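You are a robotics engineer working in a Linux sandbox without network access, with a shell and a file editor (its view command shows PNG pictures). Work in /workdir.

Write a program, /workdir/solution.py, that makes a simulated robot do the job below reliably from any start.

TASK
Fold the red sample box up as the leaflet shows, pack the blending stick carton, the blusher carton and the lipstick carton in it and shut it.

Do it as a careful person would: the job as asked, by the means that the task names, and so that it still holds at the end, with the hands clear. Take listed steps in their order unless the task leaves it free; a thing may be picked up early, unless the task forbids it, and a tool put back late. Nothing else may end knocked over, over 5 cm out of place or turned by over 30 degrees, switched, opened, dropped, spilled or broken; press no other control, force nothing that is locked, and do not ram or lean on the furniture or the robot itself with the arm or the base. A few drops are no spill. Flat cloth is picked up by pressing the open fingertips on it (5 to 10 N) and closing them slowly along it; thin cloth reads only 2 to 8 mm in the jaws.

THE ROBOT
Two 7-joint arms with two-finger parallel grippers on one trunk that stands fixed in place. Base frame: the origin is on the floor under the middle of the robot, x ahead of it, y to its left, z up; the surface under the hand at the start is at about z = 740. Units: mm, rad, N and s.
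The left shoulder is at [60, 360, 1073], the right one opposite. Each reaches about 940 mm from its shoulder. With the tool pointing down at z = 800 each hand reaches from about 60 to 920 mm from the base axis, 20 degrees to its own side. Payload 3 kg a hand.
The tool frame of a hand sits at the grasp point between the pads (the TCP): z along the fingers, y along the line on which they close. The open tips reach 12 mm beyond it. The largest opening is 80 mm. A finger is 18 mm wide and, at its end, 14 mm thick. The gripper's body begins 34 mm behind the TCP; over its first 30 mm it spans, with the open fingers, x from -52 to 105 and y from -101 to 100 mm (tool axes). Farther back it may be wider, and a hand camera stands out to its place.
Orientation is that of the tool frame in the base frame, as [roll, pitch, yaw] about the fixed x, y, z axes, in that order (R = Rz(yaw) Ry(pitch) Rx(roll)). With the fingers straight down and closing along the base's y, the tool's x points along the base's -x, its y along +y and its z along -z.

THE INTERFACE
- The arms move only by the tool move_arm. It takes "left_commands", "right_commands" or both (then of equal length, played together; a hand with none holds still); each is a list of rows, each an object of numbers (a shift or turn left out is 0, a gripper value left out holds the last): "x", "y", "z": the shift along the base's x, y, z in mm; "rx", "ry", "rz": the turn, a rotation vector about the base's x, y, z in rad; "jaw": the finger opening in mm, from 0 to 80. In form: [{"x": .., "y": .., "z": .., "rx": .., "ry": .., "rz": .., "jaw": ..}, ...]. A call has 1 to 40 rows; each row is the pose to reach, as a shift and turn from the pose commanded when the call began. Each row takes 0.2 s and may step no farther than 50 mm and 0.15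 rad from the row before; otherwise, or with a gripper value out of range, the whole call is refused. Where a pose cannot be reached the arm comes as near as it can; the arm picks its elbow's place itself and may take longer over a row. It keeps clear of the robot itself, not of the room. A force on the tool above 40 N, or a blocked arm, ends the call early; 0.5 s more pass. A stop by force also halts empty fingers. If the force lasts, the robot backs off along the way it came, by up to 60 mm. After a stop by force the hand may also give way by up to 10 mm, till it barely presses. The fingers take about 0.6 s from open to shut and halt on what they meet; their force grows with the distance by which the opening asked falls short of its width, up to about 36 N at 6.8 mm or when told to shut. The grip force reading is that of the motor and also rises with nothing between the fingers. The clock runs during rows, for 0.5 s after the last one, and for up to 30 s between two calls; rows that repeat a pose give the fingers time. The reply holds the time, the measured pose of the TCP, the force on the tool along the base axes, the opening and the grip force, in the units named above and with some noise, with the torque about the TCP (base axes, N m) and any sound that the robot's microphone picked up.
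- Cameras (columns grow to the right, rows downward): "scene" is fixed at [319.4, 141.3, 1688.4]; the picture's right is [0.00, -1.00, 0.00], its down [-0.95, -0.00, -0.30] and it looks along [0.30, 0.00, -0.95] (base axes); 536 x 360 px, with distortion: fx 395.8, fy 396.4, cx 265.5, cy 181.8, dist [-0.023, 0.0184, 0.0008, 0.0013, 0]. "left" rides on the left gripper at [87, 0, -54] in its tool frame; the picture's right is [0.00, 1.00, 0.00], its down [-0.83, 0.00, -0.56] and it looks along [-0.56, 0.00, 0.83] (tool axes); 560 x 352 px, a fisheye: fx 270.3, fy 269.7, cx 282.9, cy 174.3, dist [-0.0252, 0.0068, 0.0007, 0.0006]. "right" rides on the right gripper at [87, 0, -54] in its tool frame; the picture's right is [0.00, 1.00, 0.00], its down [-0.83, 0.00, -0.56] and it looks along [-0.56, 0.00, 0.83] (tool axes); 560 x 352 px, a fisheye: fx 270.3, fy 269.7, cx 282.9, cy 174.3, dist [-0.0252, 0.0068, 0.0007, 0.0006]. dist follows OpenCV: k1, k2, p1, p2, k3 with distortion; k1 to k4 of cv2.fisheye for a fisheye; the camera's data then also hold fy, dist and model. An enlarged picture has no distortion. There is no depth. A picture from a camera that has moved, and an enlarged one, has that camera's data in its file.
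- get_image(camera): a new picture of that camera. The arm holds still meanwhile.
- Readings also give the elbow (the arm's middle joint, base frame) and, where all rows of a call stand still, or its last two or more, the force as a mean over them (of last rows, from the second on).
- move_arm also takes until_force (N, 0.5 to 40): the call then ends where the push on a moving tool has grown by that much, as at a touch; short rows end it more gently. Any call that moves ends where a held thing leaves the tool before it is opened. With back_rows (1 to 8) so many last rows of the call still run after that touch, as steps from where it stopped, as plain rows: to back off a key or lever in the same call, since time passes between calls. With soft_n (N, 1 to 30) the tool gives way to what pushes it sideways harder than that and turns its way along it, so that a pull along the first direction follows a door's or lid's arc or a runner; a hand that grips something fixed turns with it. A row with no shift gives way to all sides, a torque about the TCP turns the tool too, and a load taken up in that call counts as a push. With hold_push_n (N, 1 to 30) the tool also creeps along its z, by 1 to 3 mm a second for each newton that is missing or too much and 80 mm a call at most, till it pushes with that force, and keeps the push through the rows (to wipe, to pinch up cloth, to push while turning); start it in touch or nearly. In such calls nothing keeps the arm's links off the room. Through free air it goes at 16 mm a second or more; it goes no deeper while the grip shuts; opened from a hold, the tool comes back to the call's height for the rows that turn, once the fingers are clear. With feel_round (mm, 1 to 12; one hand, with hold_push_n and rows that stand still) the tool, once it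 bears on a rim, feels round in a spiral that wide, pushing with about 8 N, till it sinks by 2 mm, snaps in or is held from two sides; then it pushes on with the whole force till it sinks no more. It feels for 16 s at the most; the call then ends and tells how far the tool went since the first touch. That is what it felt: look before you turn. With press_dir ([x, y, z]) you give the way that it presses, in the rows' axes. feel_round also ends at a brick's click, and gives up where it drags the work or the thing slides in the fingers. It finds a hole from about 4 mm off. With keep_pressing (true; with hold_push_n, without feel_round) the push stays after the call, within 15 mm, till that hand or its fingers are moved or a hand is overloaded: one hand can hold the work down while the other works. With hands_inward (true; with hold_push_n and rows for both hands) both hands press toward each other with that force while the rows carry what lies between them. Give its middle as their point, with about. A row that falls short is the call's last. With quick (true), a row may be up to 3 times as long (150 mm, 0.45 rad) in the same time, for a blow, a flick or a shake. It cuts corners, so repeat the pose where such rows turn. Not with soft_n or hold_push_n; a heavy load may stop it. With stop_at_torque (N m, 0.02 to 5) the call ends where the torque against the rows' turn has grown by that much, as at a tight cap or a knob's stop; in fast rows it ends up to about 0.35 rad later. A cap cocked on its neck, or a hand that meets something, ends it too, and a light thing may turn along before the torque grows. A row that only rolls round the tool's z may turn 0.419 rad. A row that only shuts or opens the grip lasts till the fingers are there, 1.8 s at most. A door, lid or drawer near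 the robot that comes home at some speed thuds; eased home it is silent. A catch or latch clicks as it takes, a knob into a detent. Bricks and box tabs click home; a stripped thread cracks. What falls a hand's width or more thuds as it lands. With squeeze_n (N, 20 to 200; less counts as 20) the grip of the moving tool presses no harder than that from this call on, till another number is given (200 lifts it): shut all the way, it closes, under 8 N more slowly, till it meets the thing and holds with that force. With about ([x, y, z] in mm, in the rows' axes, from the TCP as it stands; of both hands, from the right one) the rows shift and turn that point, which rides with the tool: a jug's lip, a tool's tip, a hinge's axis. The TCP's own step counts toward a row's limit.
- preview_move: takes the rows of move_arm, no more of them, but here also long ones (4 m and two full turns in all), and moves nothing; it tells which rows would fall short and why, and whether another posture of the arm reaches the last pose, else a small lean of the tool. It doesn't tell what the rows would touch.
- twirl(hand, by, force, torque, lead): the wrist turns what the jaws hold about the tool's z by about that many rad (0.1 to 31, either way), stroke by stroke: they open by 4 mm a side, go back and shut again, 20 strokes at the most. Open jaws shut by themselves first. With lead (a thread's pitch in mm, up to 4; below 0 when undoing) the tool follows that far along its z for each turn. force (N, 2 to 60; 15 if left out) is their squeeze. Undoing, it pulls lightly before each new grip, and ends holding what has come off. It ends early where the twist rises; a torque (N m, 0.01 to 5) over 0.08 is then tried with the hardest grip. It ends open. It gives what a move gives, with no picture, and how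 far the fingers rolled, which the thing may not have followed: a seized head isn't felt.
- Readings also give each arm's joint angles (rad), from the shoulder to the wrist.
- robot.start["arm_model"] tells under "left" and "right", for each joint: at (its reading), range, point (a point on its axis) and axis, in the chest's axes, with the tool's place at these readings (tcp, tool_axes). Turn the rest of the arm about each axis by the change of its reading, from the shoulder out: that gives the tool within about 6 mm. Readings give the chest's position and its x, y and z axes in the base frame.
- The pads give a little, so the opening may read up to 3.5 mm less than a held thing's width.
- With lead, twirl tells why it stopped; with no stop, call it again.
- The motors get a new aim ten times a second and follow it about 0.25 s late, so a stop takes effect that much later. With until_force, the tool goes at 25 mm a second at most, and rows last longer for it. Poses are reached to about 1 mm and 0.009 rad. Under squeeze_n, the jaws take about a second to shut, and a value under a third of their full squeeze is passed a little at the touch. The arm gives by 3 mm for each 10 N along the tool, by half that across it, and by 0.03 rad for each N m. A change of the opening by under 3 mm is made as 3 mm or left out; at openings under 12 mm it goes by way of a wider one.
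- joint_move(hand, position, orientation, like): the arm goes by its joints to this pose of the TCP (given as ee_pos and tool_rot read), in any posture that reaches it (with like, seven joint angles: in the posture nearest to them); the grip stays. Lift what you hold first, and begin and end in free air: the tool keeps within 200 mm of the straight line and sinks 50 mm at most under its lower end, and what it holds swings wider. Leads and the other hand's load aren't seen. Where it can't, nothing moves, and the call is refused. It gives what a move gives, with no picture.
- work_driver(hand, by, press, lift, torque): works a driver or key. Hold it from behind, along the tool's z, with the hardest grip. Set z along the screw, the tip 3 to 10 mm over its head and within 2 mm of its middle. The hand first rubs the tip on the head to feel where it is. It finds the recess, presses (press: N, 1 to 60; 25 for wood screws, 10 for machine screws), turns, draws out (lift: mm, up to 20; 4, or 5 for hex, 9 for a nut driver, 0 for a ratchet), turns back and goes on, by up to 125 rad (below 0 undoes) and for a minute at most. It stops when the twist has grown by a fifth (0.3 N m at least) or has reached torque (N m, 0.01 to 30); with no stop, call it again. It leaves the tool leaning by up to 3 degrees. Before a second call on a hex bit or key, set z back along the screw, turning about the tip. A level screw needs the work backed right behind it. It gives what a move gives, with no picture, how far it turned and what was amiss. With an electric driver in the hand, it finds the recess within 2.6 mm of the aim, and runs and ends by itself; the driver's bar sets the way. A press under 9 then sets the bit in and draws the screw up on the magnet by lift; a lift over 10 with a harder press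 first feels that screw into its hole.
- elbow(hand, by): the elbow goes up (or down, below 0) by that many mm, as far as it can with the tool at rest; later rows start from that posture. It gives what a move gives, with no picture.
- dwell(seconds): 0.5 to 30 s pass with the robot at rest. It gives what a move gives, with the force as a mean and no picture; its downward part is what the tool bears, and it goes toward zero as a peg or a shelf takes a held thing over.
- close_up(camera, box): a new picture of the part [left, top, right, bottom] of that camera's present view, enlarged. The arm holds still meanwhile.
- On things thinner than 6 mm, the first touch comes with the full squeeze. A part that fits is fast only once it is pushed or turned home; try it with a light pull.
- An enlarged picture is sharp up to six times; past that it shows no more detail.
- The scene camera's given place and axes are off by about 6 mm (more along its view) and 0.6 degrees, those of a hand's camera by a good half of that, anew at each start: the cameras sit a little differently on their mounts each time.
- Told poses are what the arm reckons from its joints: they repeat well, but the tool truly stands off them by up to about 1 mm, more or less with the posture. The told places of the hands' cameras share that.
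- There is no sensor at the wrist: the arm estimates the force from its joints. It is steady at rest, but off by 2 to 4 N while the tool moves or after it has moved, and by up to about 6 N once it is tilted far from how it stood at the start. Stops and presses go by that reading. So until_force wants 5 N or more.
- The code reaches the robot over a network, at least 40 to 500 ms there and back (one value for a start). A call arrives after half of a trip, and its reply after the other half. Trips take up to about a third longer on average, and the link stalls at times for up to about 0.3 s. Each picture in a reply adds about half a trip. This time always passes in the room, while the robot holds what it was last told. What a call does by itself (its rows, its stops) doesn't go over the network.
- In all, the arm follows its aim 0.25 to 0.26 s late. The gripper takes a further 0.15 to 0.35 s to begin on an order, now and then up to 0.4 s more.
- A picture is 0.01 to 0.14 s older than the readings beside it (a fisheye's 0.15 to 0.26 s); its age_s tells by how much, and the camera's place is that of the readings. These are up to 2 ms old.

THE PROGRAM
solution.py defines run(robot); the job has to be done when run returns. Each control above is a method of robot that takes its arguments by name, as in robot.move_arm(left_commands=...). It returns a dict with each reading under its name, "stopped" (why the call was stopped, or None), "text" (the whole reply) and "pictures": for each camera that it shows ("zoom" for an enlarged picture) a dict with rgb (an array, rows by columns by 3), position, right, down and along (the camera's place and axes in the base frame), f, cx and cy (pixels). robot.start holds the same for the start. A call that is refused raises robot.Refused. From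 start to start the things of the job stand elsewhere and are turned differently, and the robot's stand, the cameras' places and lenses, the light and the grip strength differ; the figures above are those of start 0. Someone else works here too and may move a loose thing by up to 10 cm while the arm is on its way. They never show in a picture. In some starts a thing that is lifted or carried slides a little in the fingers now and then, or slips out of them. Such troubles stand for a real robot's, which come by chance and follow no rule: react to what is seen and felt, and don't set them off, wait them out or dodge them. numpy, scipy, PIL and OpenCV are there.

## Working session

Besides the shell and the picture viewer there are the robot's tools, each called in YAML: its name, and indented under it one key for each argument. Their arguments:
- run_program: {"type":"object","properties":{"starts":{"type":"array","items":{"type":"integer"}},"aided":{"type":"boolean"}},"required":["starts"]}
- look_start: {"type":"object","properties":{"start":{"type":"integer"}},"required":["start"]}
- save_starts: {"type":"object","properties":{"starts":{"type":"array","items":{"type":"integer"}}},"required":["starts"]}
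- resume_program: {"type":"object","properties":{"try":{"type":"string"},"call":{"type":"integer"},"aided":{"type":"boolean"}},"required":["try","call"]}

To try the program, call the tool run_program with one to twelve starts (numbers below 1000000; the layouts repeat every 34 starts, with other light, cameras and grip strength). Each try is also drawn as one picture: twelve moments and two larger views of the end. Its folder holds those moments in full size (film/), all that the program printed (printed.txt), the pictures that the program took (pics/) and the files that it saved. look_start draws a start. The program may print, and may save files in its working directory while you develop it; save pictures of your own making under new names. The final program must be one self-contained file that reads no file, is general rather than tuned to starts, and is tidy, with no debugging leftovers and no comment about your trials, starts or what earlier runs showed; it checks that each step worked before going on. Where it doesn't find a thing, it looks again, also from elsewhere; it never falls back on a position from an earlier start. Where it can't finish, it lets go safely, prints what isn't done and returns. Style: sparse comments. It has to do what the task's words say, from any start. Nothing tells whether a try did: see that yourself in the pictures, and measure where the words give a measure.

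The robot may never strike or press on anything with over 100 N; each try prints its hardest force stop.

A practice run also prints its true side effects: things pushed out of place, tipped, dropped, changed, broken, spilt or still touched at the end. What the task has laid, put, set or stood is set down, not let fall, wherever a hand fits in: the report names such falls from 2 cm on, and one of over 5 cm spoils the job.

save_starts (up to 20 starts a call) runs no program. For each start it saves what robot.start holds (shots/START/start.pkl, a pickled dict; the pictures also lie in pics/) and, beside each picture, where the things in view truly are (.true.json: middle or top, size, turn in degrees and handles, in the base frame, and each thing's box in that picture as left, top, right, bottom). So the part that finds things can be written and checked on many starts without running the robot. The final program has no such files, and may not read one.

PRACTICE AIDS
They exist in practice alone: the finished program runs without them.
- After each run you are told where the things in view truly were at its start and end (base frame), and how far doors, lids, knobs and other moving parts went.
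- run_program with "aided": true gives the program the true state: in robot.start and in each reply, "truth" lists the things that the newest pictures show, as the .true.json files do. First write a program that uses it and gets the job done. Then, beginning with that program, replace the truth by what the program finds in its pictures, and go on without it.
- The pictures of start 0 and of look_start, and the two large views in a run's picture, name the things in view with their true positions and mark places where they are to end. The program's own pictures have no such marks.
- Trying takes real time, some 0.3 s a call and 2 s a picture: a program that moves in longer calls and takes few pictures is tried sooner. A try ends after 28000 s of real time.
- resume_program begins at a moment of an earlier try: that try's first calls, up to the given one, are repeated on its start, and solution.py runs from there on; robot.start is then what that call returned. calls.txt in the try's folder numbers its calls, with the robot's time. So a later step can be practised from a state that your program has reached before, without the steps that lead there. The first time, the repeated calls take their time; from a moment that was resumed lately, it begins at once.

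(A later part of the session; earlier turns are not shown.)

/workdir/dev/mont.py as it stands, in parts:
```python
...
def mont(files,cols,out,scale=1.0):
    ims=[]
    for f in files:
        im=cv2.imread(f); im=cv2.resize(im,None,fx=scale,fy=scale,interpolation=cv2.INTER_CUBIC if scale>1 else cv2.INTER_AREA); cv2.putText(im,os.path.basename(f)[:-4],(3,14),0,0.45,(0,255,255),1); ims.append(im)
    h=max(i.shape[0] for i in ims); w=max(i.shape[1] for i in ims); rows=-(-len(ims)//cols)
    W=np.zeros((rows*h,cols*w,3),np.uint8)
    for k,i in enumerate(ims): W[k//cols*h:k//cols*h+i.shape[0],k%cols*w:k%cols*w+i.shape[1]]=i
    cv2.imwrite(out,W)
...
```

View /workdir/runs/073_start3482/film.png

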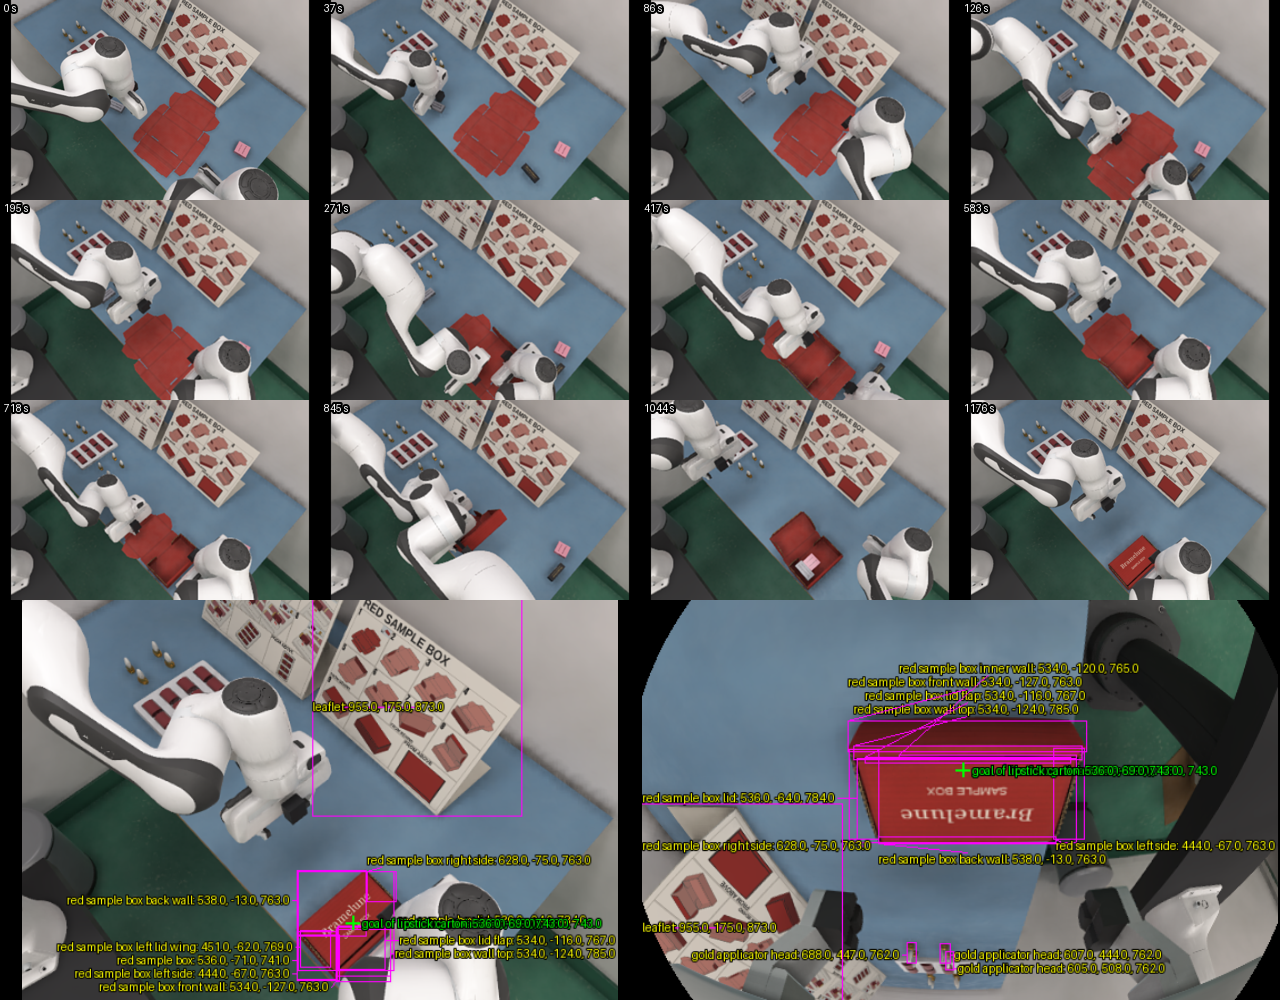

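```bash
cd /workdir && ls runs/073_start3482/pics/*.png | tail -22; echo; cat runs/073_start3482/printed.txt | tail -30; echo; cat dev/mont.py; grep -n "def run" -A60 solution.py | tail -90
```

```text
runs/073_start3482/pics/620_right.png
runs/073_start3482/pics/621_left.png
runs/073_start3482/pics/641_right.png
runs/073_start3482/pics/642_left.png
runs/073_start3482/pics/646_left.png
runs/073_start3482/pics/659_left.png
runs/073_start3482/pics/663_right.png
runs/073_start3482/pics/664_left.png
runs/073_start3482/pics/668_right.png
runs/073_start3482/pics/682_right.png
runs/073_start3482/pics/686_right.png
runs/073_start3482/pics/687_left.png
runs/073_start3482/pics/692_right.png
runs/073_start3482/pics/704_right.png
runs/073_start3482/pics/708_right.png
runs/073_start3482/pics/709_left.png
runs/073_start3482/pics/711_right.png
runs/073_start3482/pics/730_right.png
runs/073_start3482/pics/731_left.png
runs/073_start3482/pics/752_right.png
runs/073_start3482/pics/762_right.png
runs/073_start3482/pics/763_left.png


import sys,cv2,numpy as np,os
def mont(files,cols,out,scale=1.0):
    ims=[]
    for f in files:
        im=cv2.imread(f); im=cv2.resize(im,None,fx=scale,fy=scale,interpolation=cv2.INTER_CUBIC if scale>1 else cv2.INTER_AREA); cv2.putText(im,os.path.basename(f)[:-4],(3,14),0,0.45,(0,255,255),1); ims.append(im)
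    h=max(i.shape[0] for i in ims); w=max(i.shape[1] for i in ims); rows=-(-len(ims)//cols)
    W=np.zeros((rows*h,cols*w,3),np.uint8)
    for k,i in enumerate(ims): W[k//cols*h:k//cols*h+i.shape[0],k%cols*w:k%cols*w+i.shape[1]]=i
    cv2.imwrite(out,W)
if __name__=='__main__': mont(sys.argv[3:],int(sys.argv[1]),'/workdir/pics/m.png',float(sys.argv[2]))
1475:def run(robot):
1476-    job = Job(robot)
1477-    try:
1478-        job.work()
1479-    except (GiveUp, Stopped) as why:
1480-        print(f'Not done: {", ".join(job.to_do)} ({why}).')
1481-        try:
1482-            job.back_off()
1483-            job.hands.lift()
1484-        except Stopped as again:
1485-            print(f'The hands could not be drawn clear ({again}).')
```

```bash
cd /workdir && python3 - <<'E'
import glob,os,re,cv2,sys
sys.path.insert(0,'dev')
from mont import mont
out=[]
for d in sorted(glob.glob('runs/073_start*')):
    fs=sorted(glob.glob(d+'/pics/*.png'),key=lambda f:int(os.path.basename(f).split('_')[0]))
    nm=[os.path.basename(f)[:-4] for f in fs]
    print(d[-4:],nm[-10:])
    f=fs[-6]
    g=f'/tmp/in_{d[-4:]}.png'
    cv2.imwrite(g,cv2.imread(f)); out.append(g)
mont(out,3,'pics/m.png',0.85)
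E
```

```text
3468 ['714_right', '727_right', '731_right', '732_left', '734_right', '752_right', '753_left', '775_right', '784_right', '785_left']
3469 ['693_right', '705_right', '709_right', '710_left', '712_right', '731_right', '732_left', '753_right', '763_right', '764_left']
3471 ['689_right', '701_right', '705_right', '706_left', '709_right', '727_right', '728_left', '750_right', '759_right', '760_left']
3472 ['714_right', '726_right', '730_right', '731_left', '733_right', '752_right', '753_left', '775_right', '784_right', '785_left']
3474 ['716_right', '729_right', '733_right', '734_left', '736_right', '755_right', '756_left', '777_right', '787_right', '788_left']
3475 ['675_right', '688_right', '692_right', '693_left', '695_right', '713_right', '714_left', '736_right', '746_right', '747_left']
3477 ['746_right', '759_right', '763_right', '764_left', '766_right', '784_right', '785_left', '807_right', '816_right', '817_left']
3478 ['731_right', '743_right', '747_right', '748_left', '750_right', '769_right', '770_left', '792_right', '801_right', '802_left']
3479 ['690_right', '703_right', '707_right', '708_left', '710_right', '729_right', '730_left', '751_right', '761_right', '762_left']
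3481 ['712_right', '725_right', '729_right', '730_left', '732_right', '750_right', '751_left', '773_right', '782_right', '783_left']
3482 ['692_right', '704_right', '708_right', '709_left', '711_right', '730_right', '731_left', '752_right', '762_right', '763_left']
3496 ['690_right', '703_right', '707_right', '708_left', '710_right', '728_right', '729_left', '751_right', '760_right', '761_left']
```

View /workdir/pics/m.png

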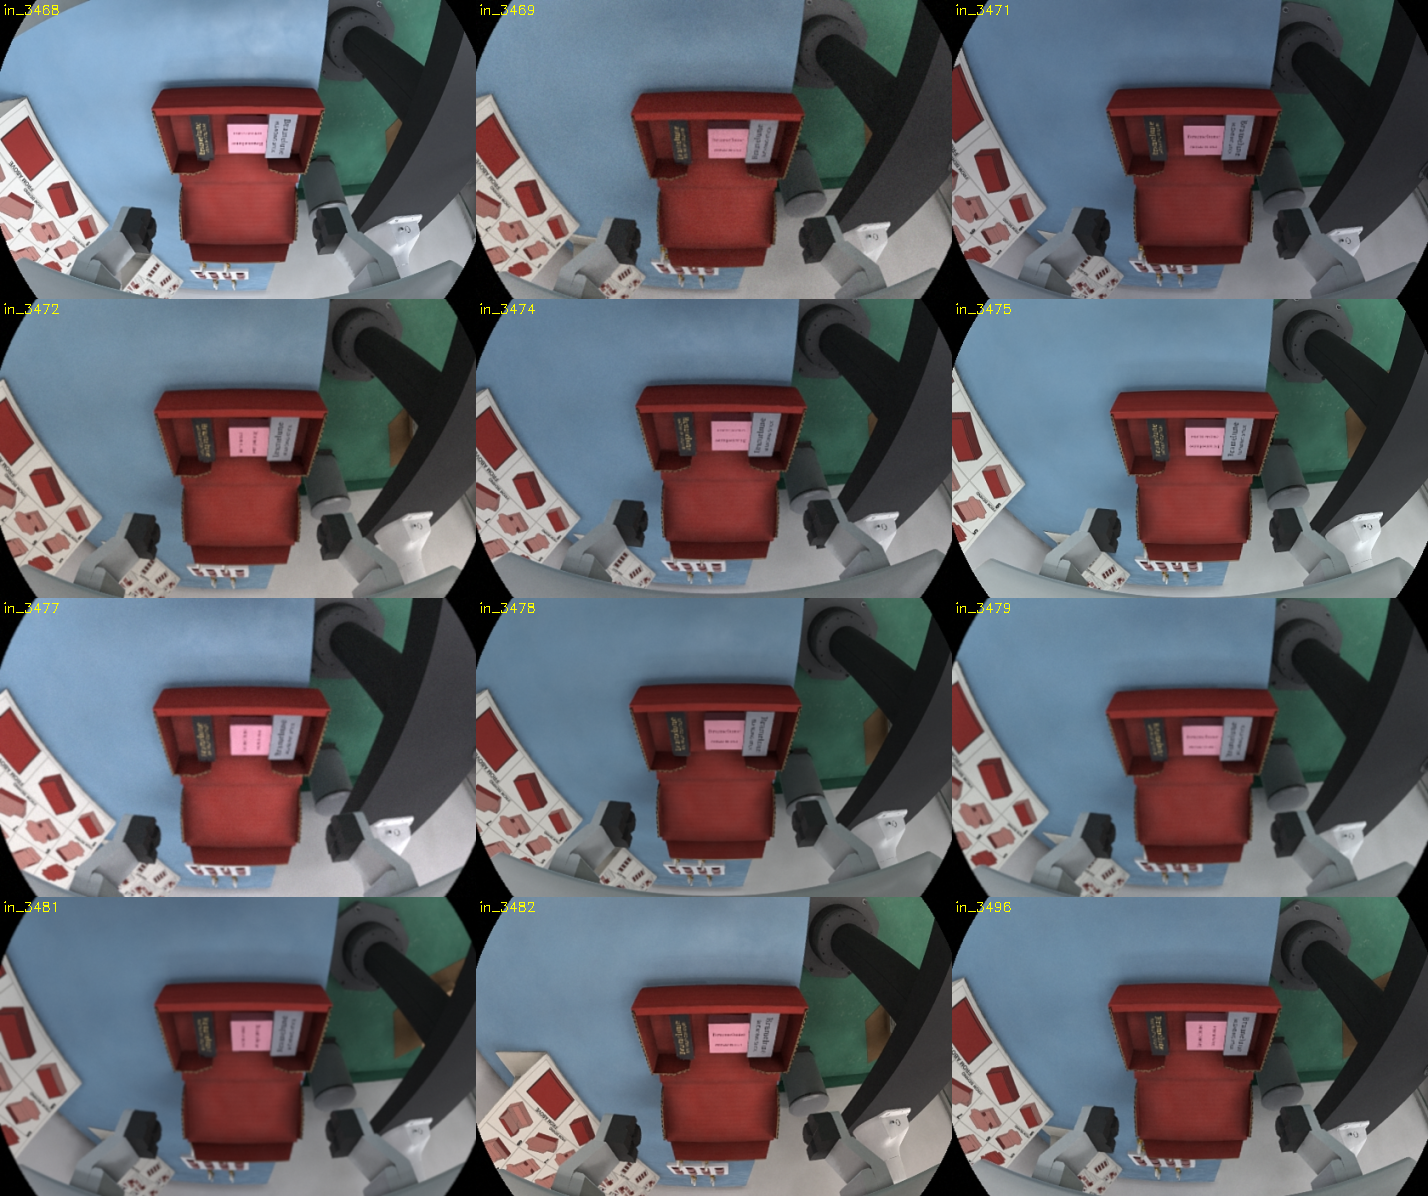

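```bash
cd /workdir && python3 - <<'E'
import glob,os,re,cv2,sys
sys.path.insert(0,'dev')
from mont import mont
out=[]
for d in sorted(glob.glob('runs/073_start*')):
    fs=sorted(glob.glob(d+'/pics/*.png'),key=lambda f:int(os.path.basename(f).split('_')[0]))
    f=fs[-2]
    g=f'/tmp/end_{d[-4:]}.png'
    cv2.imwrite(g,cv2.imread(f)); out.append(g)
    print(d[-4:], repr(open(d+'/printed.txt').read()[-200:]))
mont(out,3,'pics/m.png',0.8)
E
grep -nE "open\(|imwrite|pickle|truth|import " solution.py
```

```text
3468 ''
3469 ''
3471 ''
3472 ''
3474 ''
3475 ''
3477 ''
3478 ''
3479 ''
3481 ''
3482 ''
3496 ''
8:import contextlib
9:import itertools
10:import re
12:import cv2
13:import numpy as np
14:from scipy import ndimage
15:from scipy.spatial import ConvexHull
16:from scipy.spatial.transform import Rotation
```

View /workdir/pics/m.png

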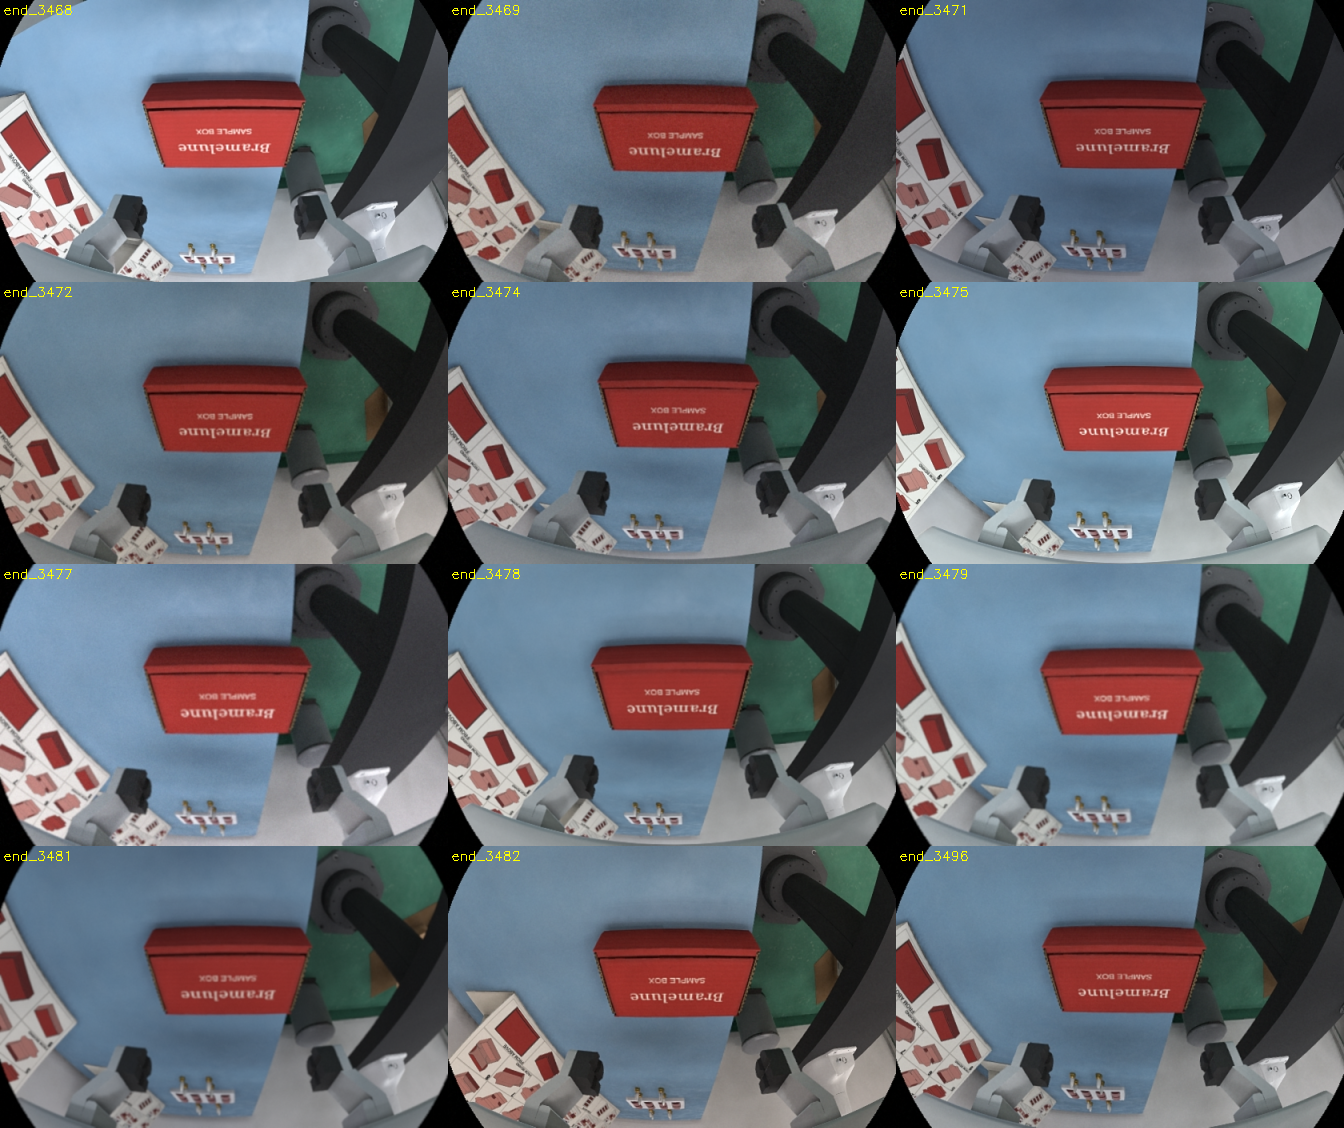

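run_program:
  starts: [3504,3507,3510,3514,3517,3518,3519,3520,3521,3522,3523]
  aided: false

```text
start 3504: the program ran to its end; ended at 1123 s after 671 calls; force stops 0; side effects: none; picture: runs/074_start3504/film.png
truly, at the start (base frame, mm): red sample box middle [589.0, -31.0, 741.0], turned -80.0 degrees; blending stick carton middle [674.0, 237.0, 750.0], turned 163.0 degrees; red sample box inside top [591.0, -31.0, 743.0], turned -80.0 degrees; blusher carton middle [610.0, -230.0, 749.0], turned -75.0 degrees; lipstick carton middle [814.0, -206.0, 751.0], turned 167.0 degrees; gold applicator head middle [607.0, 344.0, 762.0], turned -78.0 degrees; red sample box left side middle [570.0, 80.0, 741.0], turned to 0.0 degrees (shut 90.0, open 0.0); red sample box left back ear middle [646.0, 93.0, 741.0], turned to 0.0 degrees (shut 90.0, open 0.0); gold applicator head middle [688.0, 347.0, 762.0], turned -96.0 degrees; gold applicator head middle [605.0, 408.0, 762.0], turned -91.0 degrees; red sample box left front ear middle [491.0, 66.0, 741.0], turned to -0.0 degrees (shut 90.0, open 0.0); red sample box left lid wing middle [723.0, 96.0, 741.0], turned to 0.0 degrees (shut 90.0, open 0.0); gold applicator head middle [692.0, 409.0, 762.0], turned -100.0 degrees; red sample box right front ear middle [530.0, -156.0, 741.0], turned to -0.0 degrees (shut 90.0, open 0.0); red sample box right side middle [609.0, -143.0, 741.0], turned to 0.0 degrees (shut 90.0, open 0.0); red sample box back wall middle [667.0, -18.0, 741.0], turned to -0.0 degrees (shut 90.0, open 0.0)
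truly, at the end (base frame, mm): red sample box inside top [532.0, -78.0, 743.0], turned -4.0 degrees; red sample box wall top middle [528.0, -133.0, 785.0], turned to 80.3 degrees (shut 90.0, open 0.0); red sample box lid flap middle [529.0, -125.0, 768.0], turned to 86.6 degrees (shut 90.0, open 0.0); red sample box front wall middle [528.0, -137.0, 763.0], turned to 89.4 degrees (shut 90.0, open 0.0); red sample box inner wall middle [529.0, -129.0, 765.0], turned to 98.6 degrees (shut 90.0, open 0.0); red sample box lid middle [533.0, -73.0, 785.0], turned to 92.8 degrees (shut 90.0, open 0.0); red sample box right side middle [624.0, -86.0, 763.0], turned to 89.4 degrees (shut 90.0, open 0.0); red sample box left side middle [441.0, -74.0, 763.0], turned to 89.4 degrees (shut 90.0, open 0.0); red sample box back wall middle [536.0, -22.0, 763.0], turned to 87.0 degrees (shut 90.0, open 0.0); gold applicator head middle [607.0, 344.0, 762.0], turned -78.0 degrees; gold applicator head middle [688.0, 347.0, 762.0], turned -96.0 degrees; gold applicator head middle [605.0, 408.0, 762.0], turned -91.0 degrees; gold applicator head middle [692.0, 409.0, 762.0], turned -100.0 degrees; red cap middle [565.0, 504.0, 752.0], turned 0.0 degrees; red cap middle [619.0, 503.0, 752.0], turned 0.0 degrees
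truly, parts that move: red sample box left side turns from 90 (shut) to 0 (open) degrees: 0 at the start, -0.5 to 146.4 on the way, 89.4 at the end; red sample box left back ear turns from 90 (shut) to 0 (open) degrees: 0 at the start, -27.9 to 155.7 on the way, 89.3 at the end; red sample box left front ear turns from 90 (shut) to 0 (open) degrees: -0 at the start, -27.9 to 156.4 on the way, 89.5 at the end; red sample box left lid wing turns from 90 (shut) to 0 (open) degrees: 0 at the start, 0 to 161.6 on the way, 95.9 at the end; red sample box right front ear turns from 90 (shut) to 0 (open) degrees: -0 at the start, -23 to 158.2 on the way, 89.5 at the end; red sample box right side turns from 90 (shut) to 0 (open) degrees: 0 at the start, 0 to 144.3 on the way, 89.4 at the end; red sample box back wall turns from 90 (shut) to 0 (open) degrees: -0 at the start, -0.5 to 90.6 on the way, 87 at the end; red sample box right back ear turns from 90 (shut) to 0 (open) degrees: 0 at the start, -23 to 155.4 on the way, 89.3 at the end

start 3507: the program ran to its end; ended at 1179 s after 737 calls; force stops 0; side effects: none; picture: runs/074_start3507/film.png
truly, at the start (base frame, mm): red sample box middle [621.0, 69.0, 741.0], turned -149.0 degrees; blending stick carton middle [596.0, 350.0, 750.0], turned 177.0 degrees; red sample box inside top [622.0, 67.0, 743.0], turned -149.0 degrees; blusher carton middle [444.0, -51.0, 749.0], turned -142.0 degrees; lipstick carton middle [496.0, -176.0, 751.0], turned -148.0 degrees; red sample box right lid wing middle [612.0, -116.0, 741.0], turned to 0.0 degrees (shut 90.0, open 0.0); red sample box right back ear middle [564.0, -56.0, 741.0], turned to 0.0 degrees (shut 90.0, open 0.0); red sample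 box lid flap middle [734.0, -120.0, 741.0], turned to 0.0 degrees (shut 90.0, open 0.0); red sample box lid middle [699.0, -61.0, 741.0], turned to -0.0 degrees (shut 90.0, open 0.0); red sample box inner wall middle [556.0, 178.0, 741.0], turned to 0.0 degrees (shut 90.0, open 0.0); red sample box back wall middle [661.0, 2.0, 741.0], turned to -0.0 degrees (shut 90.0, open 0.0); red sample box wall top middle [568.0, 157.0, 741.0], turned to -0.0 degrees (shut 90.0, open 0.0); red sample box front wall middle [581.0, 136.0, 741.0], turned to -0.0 degrees (shut 90.0, open 0.0); red sample box right front ear middle [483.0, 80.0, 741.0], turned to -0.0 degrees (shut 90.0, open 0.0); red sample box right side middle [524.0, 11.0, 741.0], turned to 0.0 degrees (shut 90.0, open 0.0); red sample box left lid wing middle [788.0, -11.0, 741.0], turned to 0.0 degrees (shut 90.0, open 0.0)
truly, at the end (base frame, mm): red sample box middle [475.0, -68.0, 741.0], turned -4.0 degrees; red sample box inside top [475.0, -66.0, 743.0], turned -4.0 degrees; red sample box wall top middle [471.0, -121.0, 785.0], turned to 80.2 degrees (shut 90.0, open 0.0); red sample box lid flap middle [472.0, -113.0, 766.0], turned to 85.9 degrees (shut 90.0, open 0.0); red sample box front wall middle [471.0, -124.0, 763.0], turned to 89.4 degrees (shut 90.0, open 0.0); red sample box inner wall middle [472.0, -117.0, 765.0], turned to 98.7 degrees (shut 90.0, open 0.0); red sample box lid middle [475.0, -61.0, 784.0], turned to 93.6 degrees (shut 90.0, open 0.0); red sample box left side middle [383.0, -62.0, 763.0], turned to 89.4 degrees (shut 90.0, open 0.0); red sample box right side middle [566.0, -74.0, 763.0], turned to 89.4 degrees (shut 90.0, open 0.0); red sample box back wall middle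 [479.0, -10.0, 763.0], turned to 87.1 degrees (shut 90.0, open 0.0); gold applicator head middle [557.0, 494.0, 762.0], turned -78.0 degrees
truly, parts that move: red sample box right lid wing turns from 90 (shut) to 0 (open) degrees: 0 at the start, 0 to 162 on the way, 96.1 at the end; red sample box right back ear turns from 90 (shut) to 0 (open) degrees: 0 at the start, -27.3 to 155.6 on the way, 89.3 at the end; red sample box lid flap turns from 90 (shut) to 0 (open) degrees: 0 at the start, 0 to 110.3 on the way, 85.9 at the end; red sample box lid turns from 90 (shut) to 0 (open) degrees: -0 at the start, -3.1 to 93.6 on the way, 93.6 at the end; red sample box inner wall turns from 90 (shut) to 0 (open) degrees: 0 at the start, 0 to 108.2 on the way, 98.7 at the end; red sample box back wall turns from 90 (shut) to 0 (open) degrees: -0 at the start, -0.4 to 90.6 on the way, 87.1 at the end; red sample box wall top turns from 90 (shut) to 0 (open) degrees: -0 at the start, -0 to 98.7 on the way, 80.2 at the end; red sample box front wall turns from 90 (shut) to 0 (open) degrees: -0 at the start, -0.1 to 90.7 on the way, 89.4 at the end

start 3510: the program ran to its end; ended at 1298 s after 722 calls; force stops 0; side effects: none; picture: runs/074_start3510/film.png
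truly, at the start (base frame, mm): red sample box middle [653.0, 101.0, 741.0], turned -29.0 degrees; blending stick carton middle [471.0, 336.0, 750.0], turned -63.0 degrees; red sample box inside top [654.0, 103.0, 743.0], turned -29.0 degrees; blusher carton middle [514.0, -149.0, 749.0], turned -64.0 degrees; lipstick carton middle [453.0, -23.0, 751.0], turned 61.0 degrees; red sample box inner wall middle [591.0, -10.0, 741.0], turned to 0.0 degrees (shut 90.0, open 0.0); red sample box wall top middle [603.0, 11.0, 741.0], turned to -0.0 degrees (shut 90.0, open 0.0); red sample box left back ear middle [592.0, 224.0, 741.0], turned to 0.0 degrees (shut 90.0, open 0.0); red sample box left side middle [554.0, 156.0, 741.0], turned to 0.0 degrees (shut 90.0, open 0.0); red sample box front wall middle [615.0, 33.0, 741.0], turned to -0.0 degrees (shut 90.0, open 0.0); red sample box right front ear middle [713.0, -24.0, 741.0], turned to -0.0 degrees (shut 90.0, open 0.0); red sample box left lid wing middle [638.0, 285.0, 741.0], turned to 0.0 degrees (shut 90.0, open 0.0); red sample box left front ear middle [515.0, 86.0, 741.0], turned to -0.0 degrees (shut 90.0, open 0.0); gold applicator head middle [557.0, 494.0, 762.0], turned -78.0 degrees; red sample box right side middle [752.0, 46.0, 741.0], turned to 0.0 degrees (shut 90.0, open 0.0); red sample box back wall middle [691.0, 170.0, 741.0], turned to -0.0 degrees (shut 90.0, open 0.0)
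truly, at the end (base frame, mm): red sample box inside top [479.0, -54.0, 743.0], turned -3.0 degrees; red sample box wall top middle [477.0, -109.0, 785.0], turned to 79.8 degrees (shut 90.0, open 0.0); red sample box lid flap middle [477.0, -101.0, 769.0], turned to 87.1 degrees (shut 90.0, open 0.0); red sample box front wall middle [477.0, -112.0, 763.0], turned to 89.4 degrees (shut 90.0, open 0.0); red sample box inner wall middle [477.0, -105.0, 765.0], turned to 99.1 degrees (shut 90.0, open 0.0); red sample box lid middle [480.0, -48.0, 785.0], turned to 92.2 degrees (shut 90.0, open 0.0); red sample box left side middle [388.0, -51.0, 763.0], turned to 89.4 degrees (shut 90.0, open 0.0); red sample box right side middle [571.0, -60.0, 763.0], turned to 89.4 degrees (shut 90.0, open 0.0); red sample box back wall middle [482.0, 2.0, 763.0], turned to 87.0 degrees (shut 90.0, open 0.0); gold applicator head middle [557.0, 494.0, 762.0], turned -78.0 degrees; gold applicator head middle [638.0, 497.0, 762.0], turned -96.0 degrees
truly, parts that move: red sample box inner wall turns from 90 (shut) to 0 (open) degrees: 0 at the start, 0 to 108.3 on the way, 99.1 at the end; red sample box wall top turns from 90 (shut) to 0 (open) degrees: -0 at the start, -0 to 98.4 on the way, 79.8 at the end; red sample box left back ear turns from 90 (shut) to 0 (open) degrees: 0 at the start, -28.6 to 158.1 on the way, 89.3 at the end; red sample box left side turns from 90 (shut) to 0 (open) degrees: 0 at the start, -0.5 to 146.7 on the way, 89.4 at the end; red sample box front wall turns from 90 (shut) to 0 (open) degrees: -0 at the start, -0.1 to 90.7 on the way, 89.4 at the end; red sample box right front ear turns from 90 (shut) to 0 (open) degrees: -0 at the start,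 -24.2 to 155.8 on the way, 89.5 at the end; red sample box left lid wing turns from 90 (shut) to 0 (open) degrees: 0 at the start, 0 to 160.5 on the way, 95.2 at the end; red sample box left front ear turns from 90 (shut) to 0 (open) degrees: -0 at the start, -28.7 to 156.7 on the way, 89.5 at the end

start 3514: the program ran to its end; ended at 1111 s after 688 calls; force stops 0; side effects: none; picture: runs/074_start3514/film.png
truly, at the start (base frame, mm): red sample box middle [583.0, -67.0, 741.0], turned 117.0 degrees; blending stick carton middle [736.0, 179.0, 750.0], turned 42.0 degrees; red sample box inside top [581.0, -68.0, 743.0], turned 117.0 degrees; blusher carton middle [774.0, -281.0, 749.0], turned -89.0 degrees; lipstick carton middle [512.0, -338.0, 751.0], turned -143.0 degrees; red sample box right front ear middle [603.0, 70.0, 741.0], turned to -0.0 degrees (shut 90.0, open 0.0); red sample box right side middle [531.0, 34.0, 741.0], turned to 0.0 degrees (shut 90.0, open 0.0); red sample box right back ear middle [462.0, -1.0, 741.0], turned to 0.0 degrees (shut 90.0, open 0.0); red sample box left lid wing middle [492.0, -228.0, 741.0], turned to 0.0 degrees (shut 90.0, open 0.0); red sample box left back ear middle [564.0, -203.0, 741.0], turned to 0.0 degrees (shut 90.0, open 0.0); red sample box front wall middle [652.0, -31.0, 741.0], turned to -0.0 degrees (shut 90.0, open 0.0); red sample box wall top middle [675.0, -20.0, 741.0], turned to -0.0 degrees (shut 90.0, open 0.0); red sample box inner wall middle [696.0, -9.0, 741.0], turned to -0.0 degrees (shut 90.0, open 0.0); gold applicator head middle [607.0, 344.0, 762.0], turned -78.0 degrees; red sample box right lid wing middle [399.0, -45.0, 741.0], turned to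 0.0 degrees (shut 90.0, open 0.0); red sample box back wall middle [513.0, -102.0, 741.0], turned to -0.0 degrees (shut 90.0, open 0.0)
truly, at the end (base frame, mm): red sample box middle [532.0, -84.0, 741.0], turned -3.0 degrees; red sample box inside top [532.0, -82.0, 743.0], turned -3.0 degrees; red sample box wall top middle [529.0, -137.0, 785.0], turned to 80.0 degrees (shut 90.0, open 0.0); red sample box lid flap middle [530.0, -129.0, 767.0], turned to 86.5 degrees (shut 90.0, open 0.0); red sample box front wall middle [529.0, -141.0, 763.0], turned to 89.4 degrees (shut 90.0, open 0.0); red sample box inner wall middle [530.0, -134.0, 765.0], turned to 98.9 degrees (shut 90.0, open 0.0); red sample box lid middle [532.0, -77.0, 784.0], turned to 92.9 degrees (shut 90.0, open 0.0); red sample box left side middle [440.0, -80.0, 763.0], turned to 89.4 degrees (shut 90.0, open 0.0); red sample box right side middle [623.0, -88.0, 763.0], turned to 89.4 degrees (shut 90.0, open 0.0); red sample box back wall middle [534.0, -26.0, 763.0], turned to 87.0 degrees (shut 90.0, open 0.0); gold applicator head middle [607.0, 344.0, 762.0], turned -78.0 degrees; gold applicator head middle [688.0, 347.0, 762.0], turned -96.0 degrees; gold applicator head middle [605.0, 408.0, 762.0], turned -91.0 degrees; gold applicator head middle [692.0, 409.0, 762.0], turned -100.0 degrees; red cap middle [565.0, 504.0, 752.0], turned 0.0 degrees
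truly, parts that move: red sample box right front ear turns from 90 (shut) to 0 (open) degrees: -0 at the start, -26.1 to 158 on the way, 89.5 at the end; red sample box right side turns from 90 (shut) to 0 (open) degrees: 0 at the start, 0 to 145.4 on the way, 89.4 at the end; red sample box right back ear turns from 90 (shut) to 0 (open) degrees: 0 at the start, -26.1 to 156.2 on the way, 89.3 at the end; red sample box left lid wing turns from 90 (shut) to 0 (open) degrees: 0 at the start, 0 to 160.8 on the way, 95.3 at the end; red sample box left back ear turns from 90 (shut) to 0 (open) degrees: 0 at the start, -27.9 to 158.1 on the way, 89.3 at the end; red sample box front wall turns from 90 (shut) to 0 (open) degrees: -0 at the start, -0 to 90.6 on the way, 89.4 at the end; red sample box wall top turns from 90 (shut) to 0 (open) degrees: -0 at the start, -0 to 98.7 on the way, 80 at the end; red sample box inner wall turns from 90 (shut) to 0 (open) degrees: -0 at the start, -0 to 108.3 on the way, 98.9 at the end

start 3517: the program ran to its end; ended at 1213 s after 685 calls; force stops 0; side effects: none; picture: runs/074_start3517/film.png
truly, at the start (base frame, mm): red sample box middle [631.0, 38.0, 741.0], turned -43.0 degrees; blending stick carton middle [525.0, 251.0, 750.0], turned -17.0 degrees; red sample box inside top [632.0, 39.0, 743.0], turned -43.0 degrees; blusher carton middle [702.0, -170.0, 749.0], turned 94.0 degrees; lipstick carton middle [715.0, -252.0, 751.0], turned 129.0 degrees; red sample box left back ear middle [601.0, 172.0, 741.0], turned to 0.0 degrees (shut 90.0, open 0.0); red sample box left side middle [548.0, 115.0, 741.0], turned to 0.0 degrees (shut 90.0, open 0.0); red sample box left lid wing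 middle [660.0, 220.0, 741.0], turned to 0.0 degrees (shut 90.0, open 0.0); red sample box back wall middle [684.0, 95.0, 741.0], turned to -0.0 degrees (shut 90.0, open 0.0); red sample box left front ear middle [494.0, 56.0, 741.0], turned to -0.0 degrees (shut 90.0, open 0.0); red sample box right front ear middle [660.0, -98.0, 741.0], turned to -0.0 degrees (shut 90.0, open 0.0); red sample box lid middle [734.0, 149.0, 741.0], turned to -0.0 degrees (shut 90.0, open 0.0); red sample box inner wall middle [545.0, -56.0, 741.0], turned to 0.0 degrees (shut 90.0, open 0.0); red sample box wall top middle [561.0, -38.0, 741.0], turned to -0.0 degrees (shut 90.0, open 0.0); red sample box front wall middle [578.0, -20.0, 741.0], turned to -0.0 degrees (shut 90.0, open 0.0); gold applicator head middle [607.0, 394.0, 762.0], turned -78.0 degrees
truly, at the end (base frame, mm): red sample box middle [532.0, -70.0, 741.0], turned -4.0 degrees; red sample box inside top [533.0, -68.0, 743.0], turned -4.0 degrees; red sample box wall top middle [528.0, -123.0, 785.0], turned to 79.8 degrees (shut 90.0, open 0.0); red sample box lid flap middle [529.0, -115.0, 767.0], turned to 86.3 degrees (shut 90.0, open 0.0); red sample box front wall middle [528.0, -127.0, 763.0], turned to 89.4 degrees (shut 90.0, open 0.0); red sample box inner wall middle [529.0, -120.0, 765.0], turned to 99.1 degrees (shut 90.0, open 0.0); red sample box lid middle [533.0, -63.0, 784.0], turned to 93.1 degrees (shut 90.0, open 0.0); red sample box left side middle [441.0, -63.0, 763.0], turned to 89.4 degrees (shut 90.0, open 0.0); red sample box right side middle [624.0, -77.0, 763.0], turned to 89.4 degrees (shut 90.0, open 0.0); red sample box back wall middle [537.0, -12.0, 763.0], turned to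 87.1 degrees (shut 90.0, open 0.0); gold applicator head middle [607.0, 394.0, 762.0], turned -78.0 degrees; gold applicator head middle [688.0, 397.0, 762.0], turned -96.0 degrees; gold applicator head middle [605.0, 458.0, 762.0], turned -91.0 degrees; gold applicator head middle [692.0, 459.0, 762.0], turned -100.0 degrees
truly, parts that move: red sample box left back ear turns from 90 (shut) to 0 (open) degrees: 0 at the start, -36.7 to 156.6 on the way, 89.3 at the end; red sample box left side turns from 90 (shut) to 0 (open) degrees: 0 at the start, -0.2 to 148.6 on the way, 89.4 at the end; red sample box left lid wing turns from 90 (shut) to 0 (open) degrees: 0 at the start, -0.3 to 161.7 on the way, 96 at the end; red sample box back wall turns from 90 (shut) to 0 (open) degrees: -0 at the start, -0.5 to 90.6 on the way, 87.1 at the end; red sample box left front ear turns from 90 (shut) to 0 (open) degrees: -0 at the start, -36.7 to 155.5 on the way, 89.5 at the end; red sample box right front ear turns from 90 (shut) to 0 (open) degrees: -0 at the start, -25.8 to 158.1 on the way, 89.5 at the end; red sample box lid turns from 90 (shut) to 0 (open) degrees: -0 at the start, -3.3 to 93.1 on the way, 93.1 at the end; red sample box inner wall turns from 90 (shut) to 0 (open) degrees: 0 at the start, 0 to 105.6 on the way, 99.1 at the end

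start 3518: the program ran to its end; ended at 1399 s after 699 calls; force stops 0; side effects: none; picture: runs/074_start3518/film.png
truly, at the start (base frame, mm): red sample box middle [532.0, -33.0, 741.0], turned -62.0 degrees; blending stick carton middle [488.0, 232.0, 750.0], turned 156.0 degrees; red sample box inside top [533.0, -32.0, 743.0], turned -62.0 degrees; blusher carton middle [541.0, -341.0, 749.0], turned -108.0 degrees; lipstick carton middle [613.0, -233.0, 751.0], turned 166.0 degrees; red sample box right front ear middle [513.0, -170.0, 741.0], turned to -0.0 degrees (shut 90.0, open 0.0); red sample box left lid wing middle [620.0, 129.0, 741.0], turned to 0.0 degrees (shut 90.0, open 0.0); red sample box left back ear middle [548.0, 103.0, 741.0], turned to 0.0 degrees (shut 90.0, open 0.0); red sample box right side middle [585.0, -133.0, 741.0], turned to 0.0 degrees (shut 90.0, open 0.0); red sample box left side middle [479.0, 67.0, 741.0], turned to 0.0 degrees (shut 90.0, open 0.0); red sample box lid middle [666.0, 37.0, 741.0], turned to -0.0 degrees (shut 90.0, open 0.0); red sample box back wall middle [601.0, 3.0, 741.0], turned to -0.0 degrees (shut 90.0, open 0.0); gold applicator head middle [588.0, 347.0, 762.0], turned -96.0 degrees; red sample box lid flap middle [727.0, 69.0, 741.0], turned to 0.0 degrees (shut 90.0, open 0.0); red sample box wall top middle [441.0, -81.0, 741.0], turned to -0.0 degrees (shut 90.0, open 0.0); red sample box inner wall middle [419.0, -92.0, 741.0], turned to -0.0 degrees (shut 90.0, open 0.0)
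truly, at the end (base frame, mm): red sample box inside top [425.0, -79.0, 743.0], turned -3.0 degrees; red sample box wall top middle [423.0, -134.0, 785.0], turned to 81.5 degrees (shut 90.0, open 0.0); red sample box lid flap middle [423.0, -126.0, 768.0], turned to 86.7 degrees (shut 90.0, open 0.0); red sample box front wall middle [423.0, -138.0, 763.0], turned to 89.4 degrees (shut 90.0, open 0.0); red sample box inner wall middle [423.0, -130.0, 764.0], turned to 97.4 degrees (shut 90.0, open 0.0); red sample box lid middle [426.0, -74.0, 785.0], turned to 92.7 degrees (shut 90.0, open 0.0); red sample box left lid wing middle [341.0, -72.0, 769.0], turned to 97.2 degrees (shut 90.0, open 0.0); red sample box left side middle [334.0, -76.0, 763.0], turned to 89.4 degrees (shut 90.0, open 0.0); red sample box right side middle [517.0, -85.0, 763.0], turned to 89.4 degrees (shut 90.0, open 0.0); red sample box back wall middle [428.0, -23.0, 763.0], turned to 87.0 degrees (shut 90.0, open 0.0); gold applicator head middle [507.0, 344.0, 762.0], turned -78.0 degrees; gold applicator head middle [588.0, 347.0, 762.0], turned -96.0 degrees; gold applicator head middle [505.0, 408.0, 762.0], turned -91.0 degrees; gold applicator head middle [592.0, 409.0, 762.0], turned -100.0 degrees; red cap middle [465.0, 504.0, 752.0], turned 0.0 degrees; red cap middle [519.0, 503.0, 752.0], turned 0.0 degrees
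truly, parts that move: red sample box right front ear turns from 90 (shut) to 0 (open) degrees: -0 at the start, -27.9 to 157.1 on the way, 89.5 at the end; red sample box left lid wing turns from 90 (shut) to 0 (open) degrees: 0 at the start, 0 to 163.6 on the way, 97.2 at the end; red sample box left back ear turns from 90 (shut) to 0 (open) degrees: 0 at the start, -36.6 to 157.9 on the way, 89.3 at the end; red sample box right side turns from 90 (shut) to 0 (open) degrees: 0 at the start, 0 to 146.3 on the way, 89.4 at the end; red sample box left side turns from 90 (shut) to 0 (open) degrees: 0 at the start, -0.5 to 148.6 on the way, 89.4 at the end; red sample box lid turns from 90 (shut) to 0 (open) degrees: -0 at the start, -3.2 to 92.9 on the way, 92.7 at the end; red sample box back wall turns from 90 (shut) to 0 (open) degrees: -0 at the start, -0.5 to 90.6 on the way, 87 at the end; red sample box lid flap turns from 90 (shut) to 0 (open) degrees: 0 at the start, 0 to 110 on the way, 86.7 at the end

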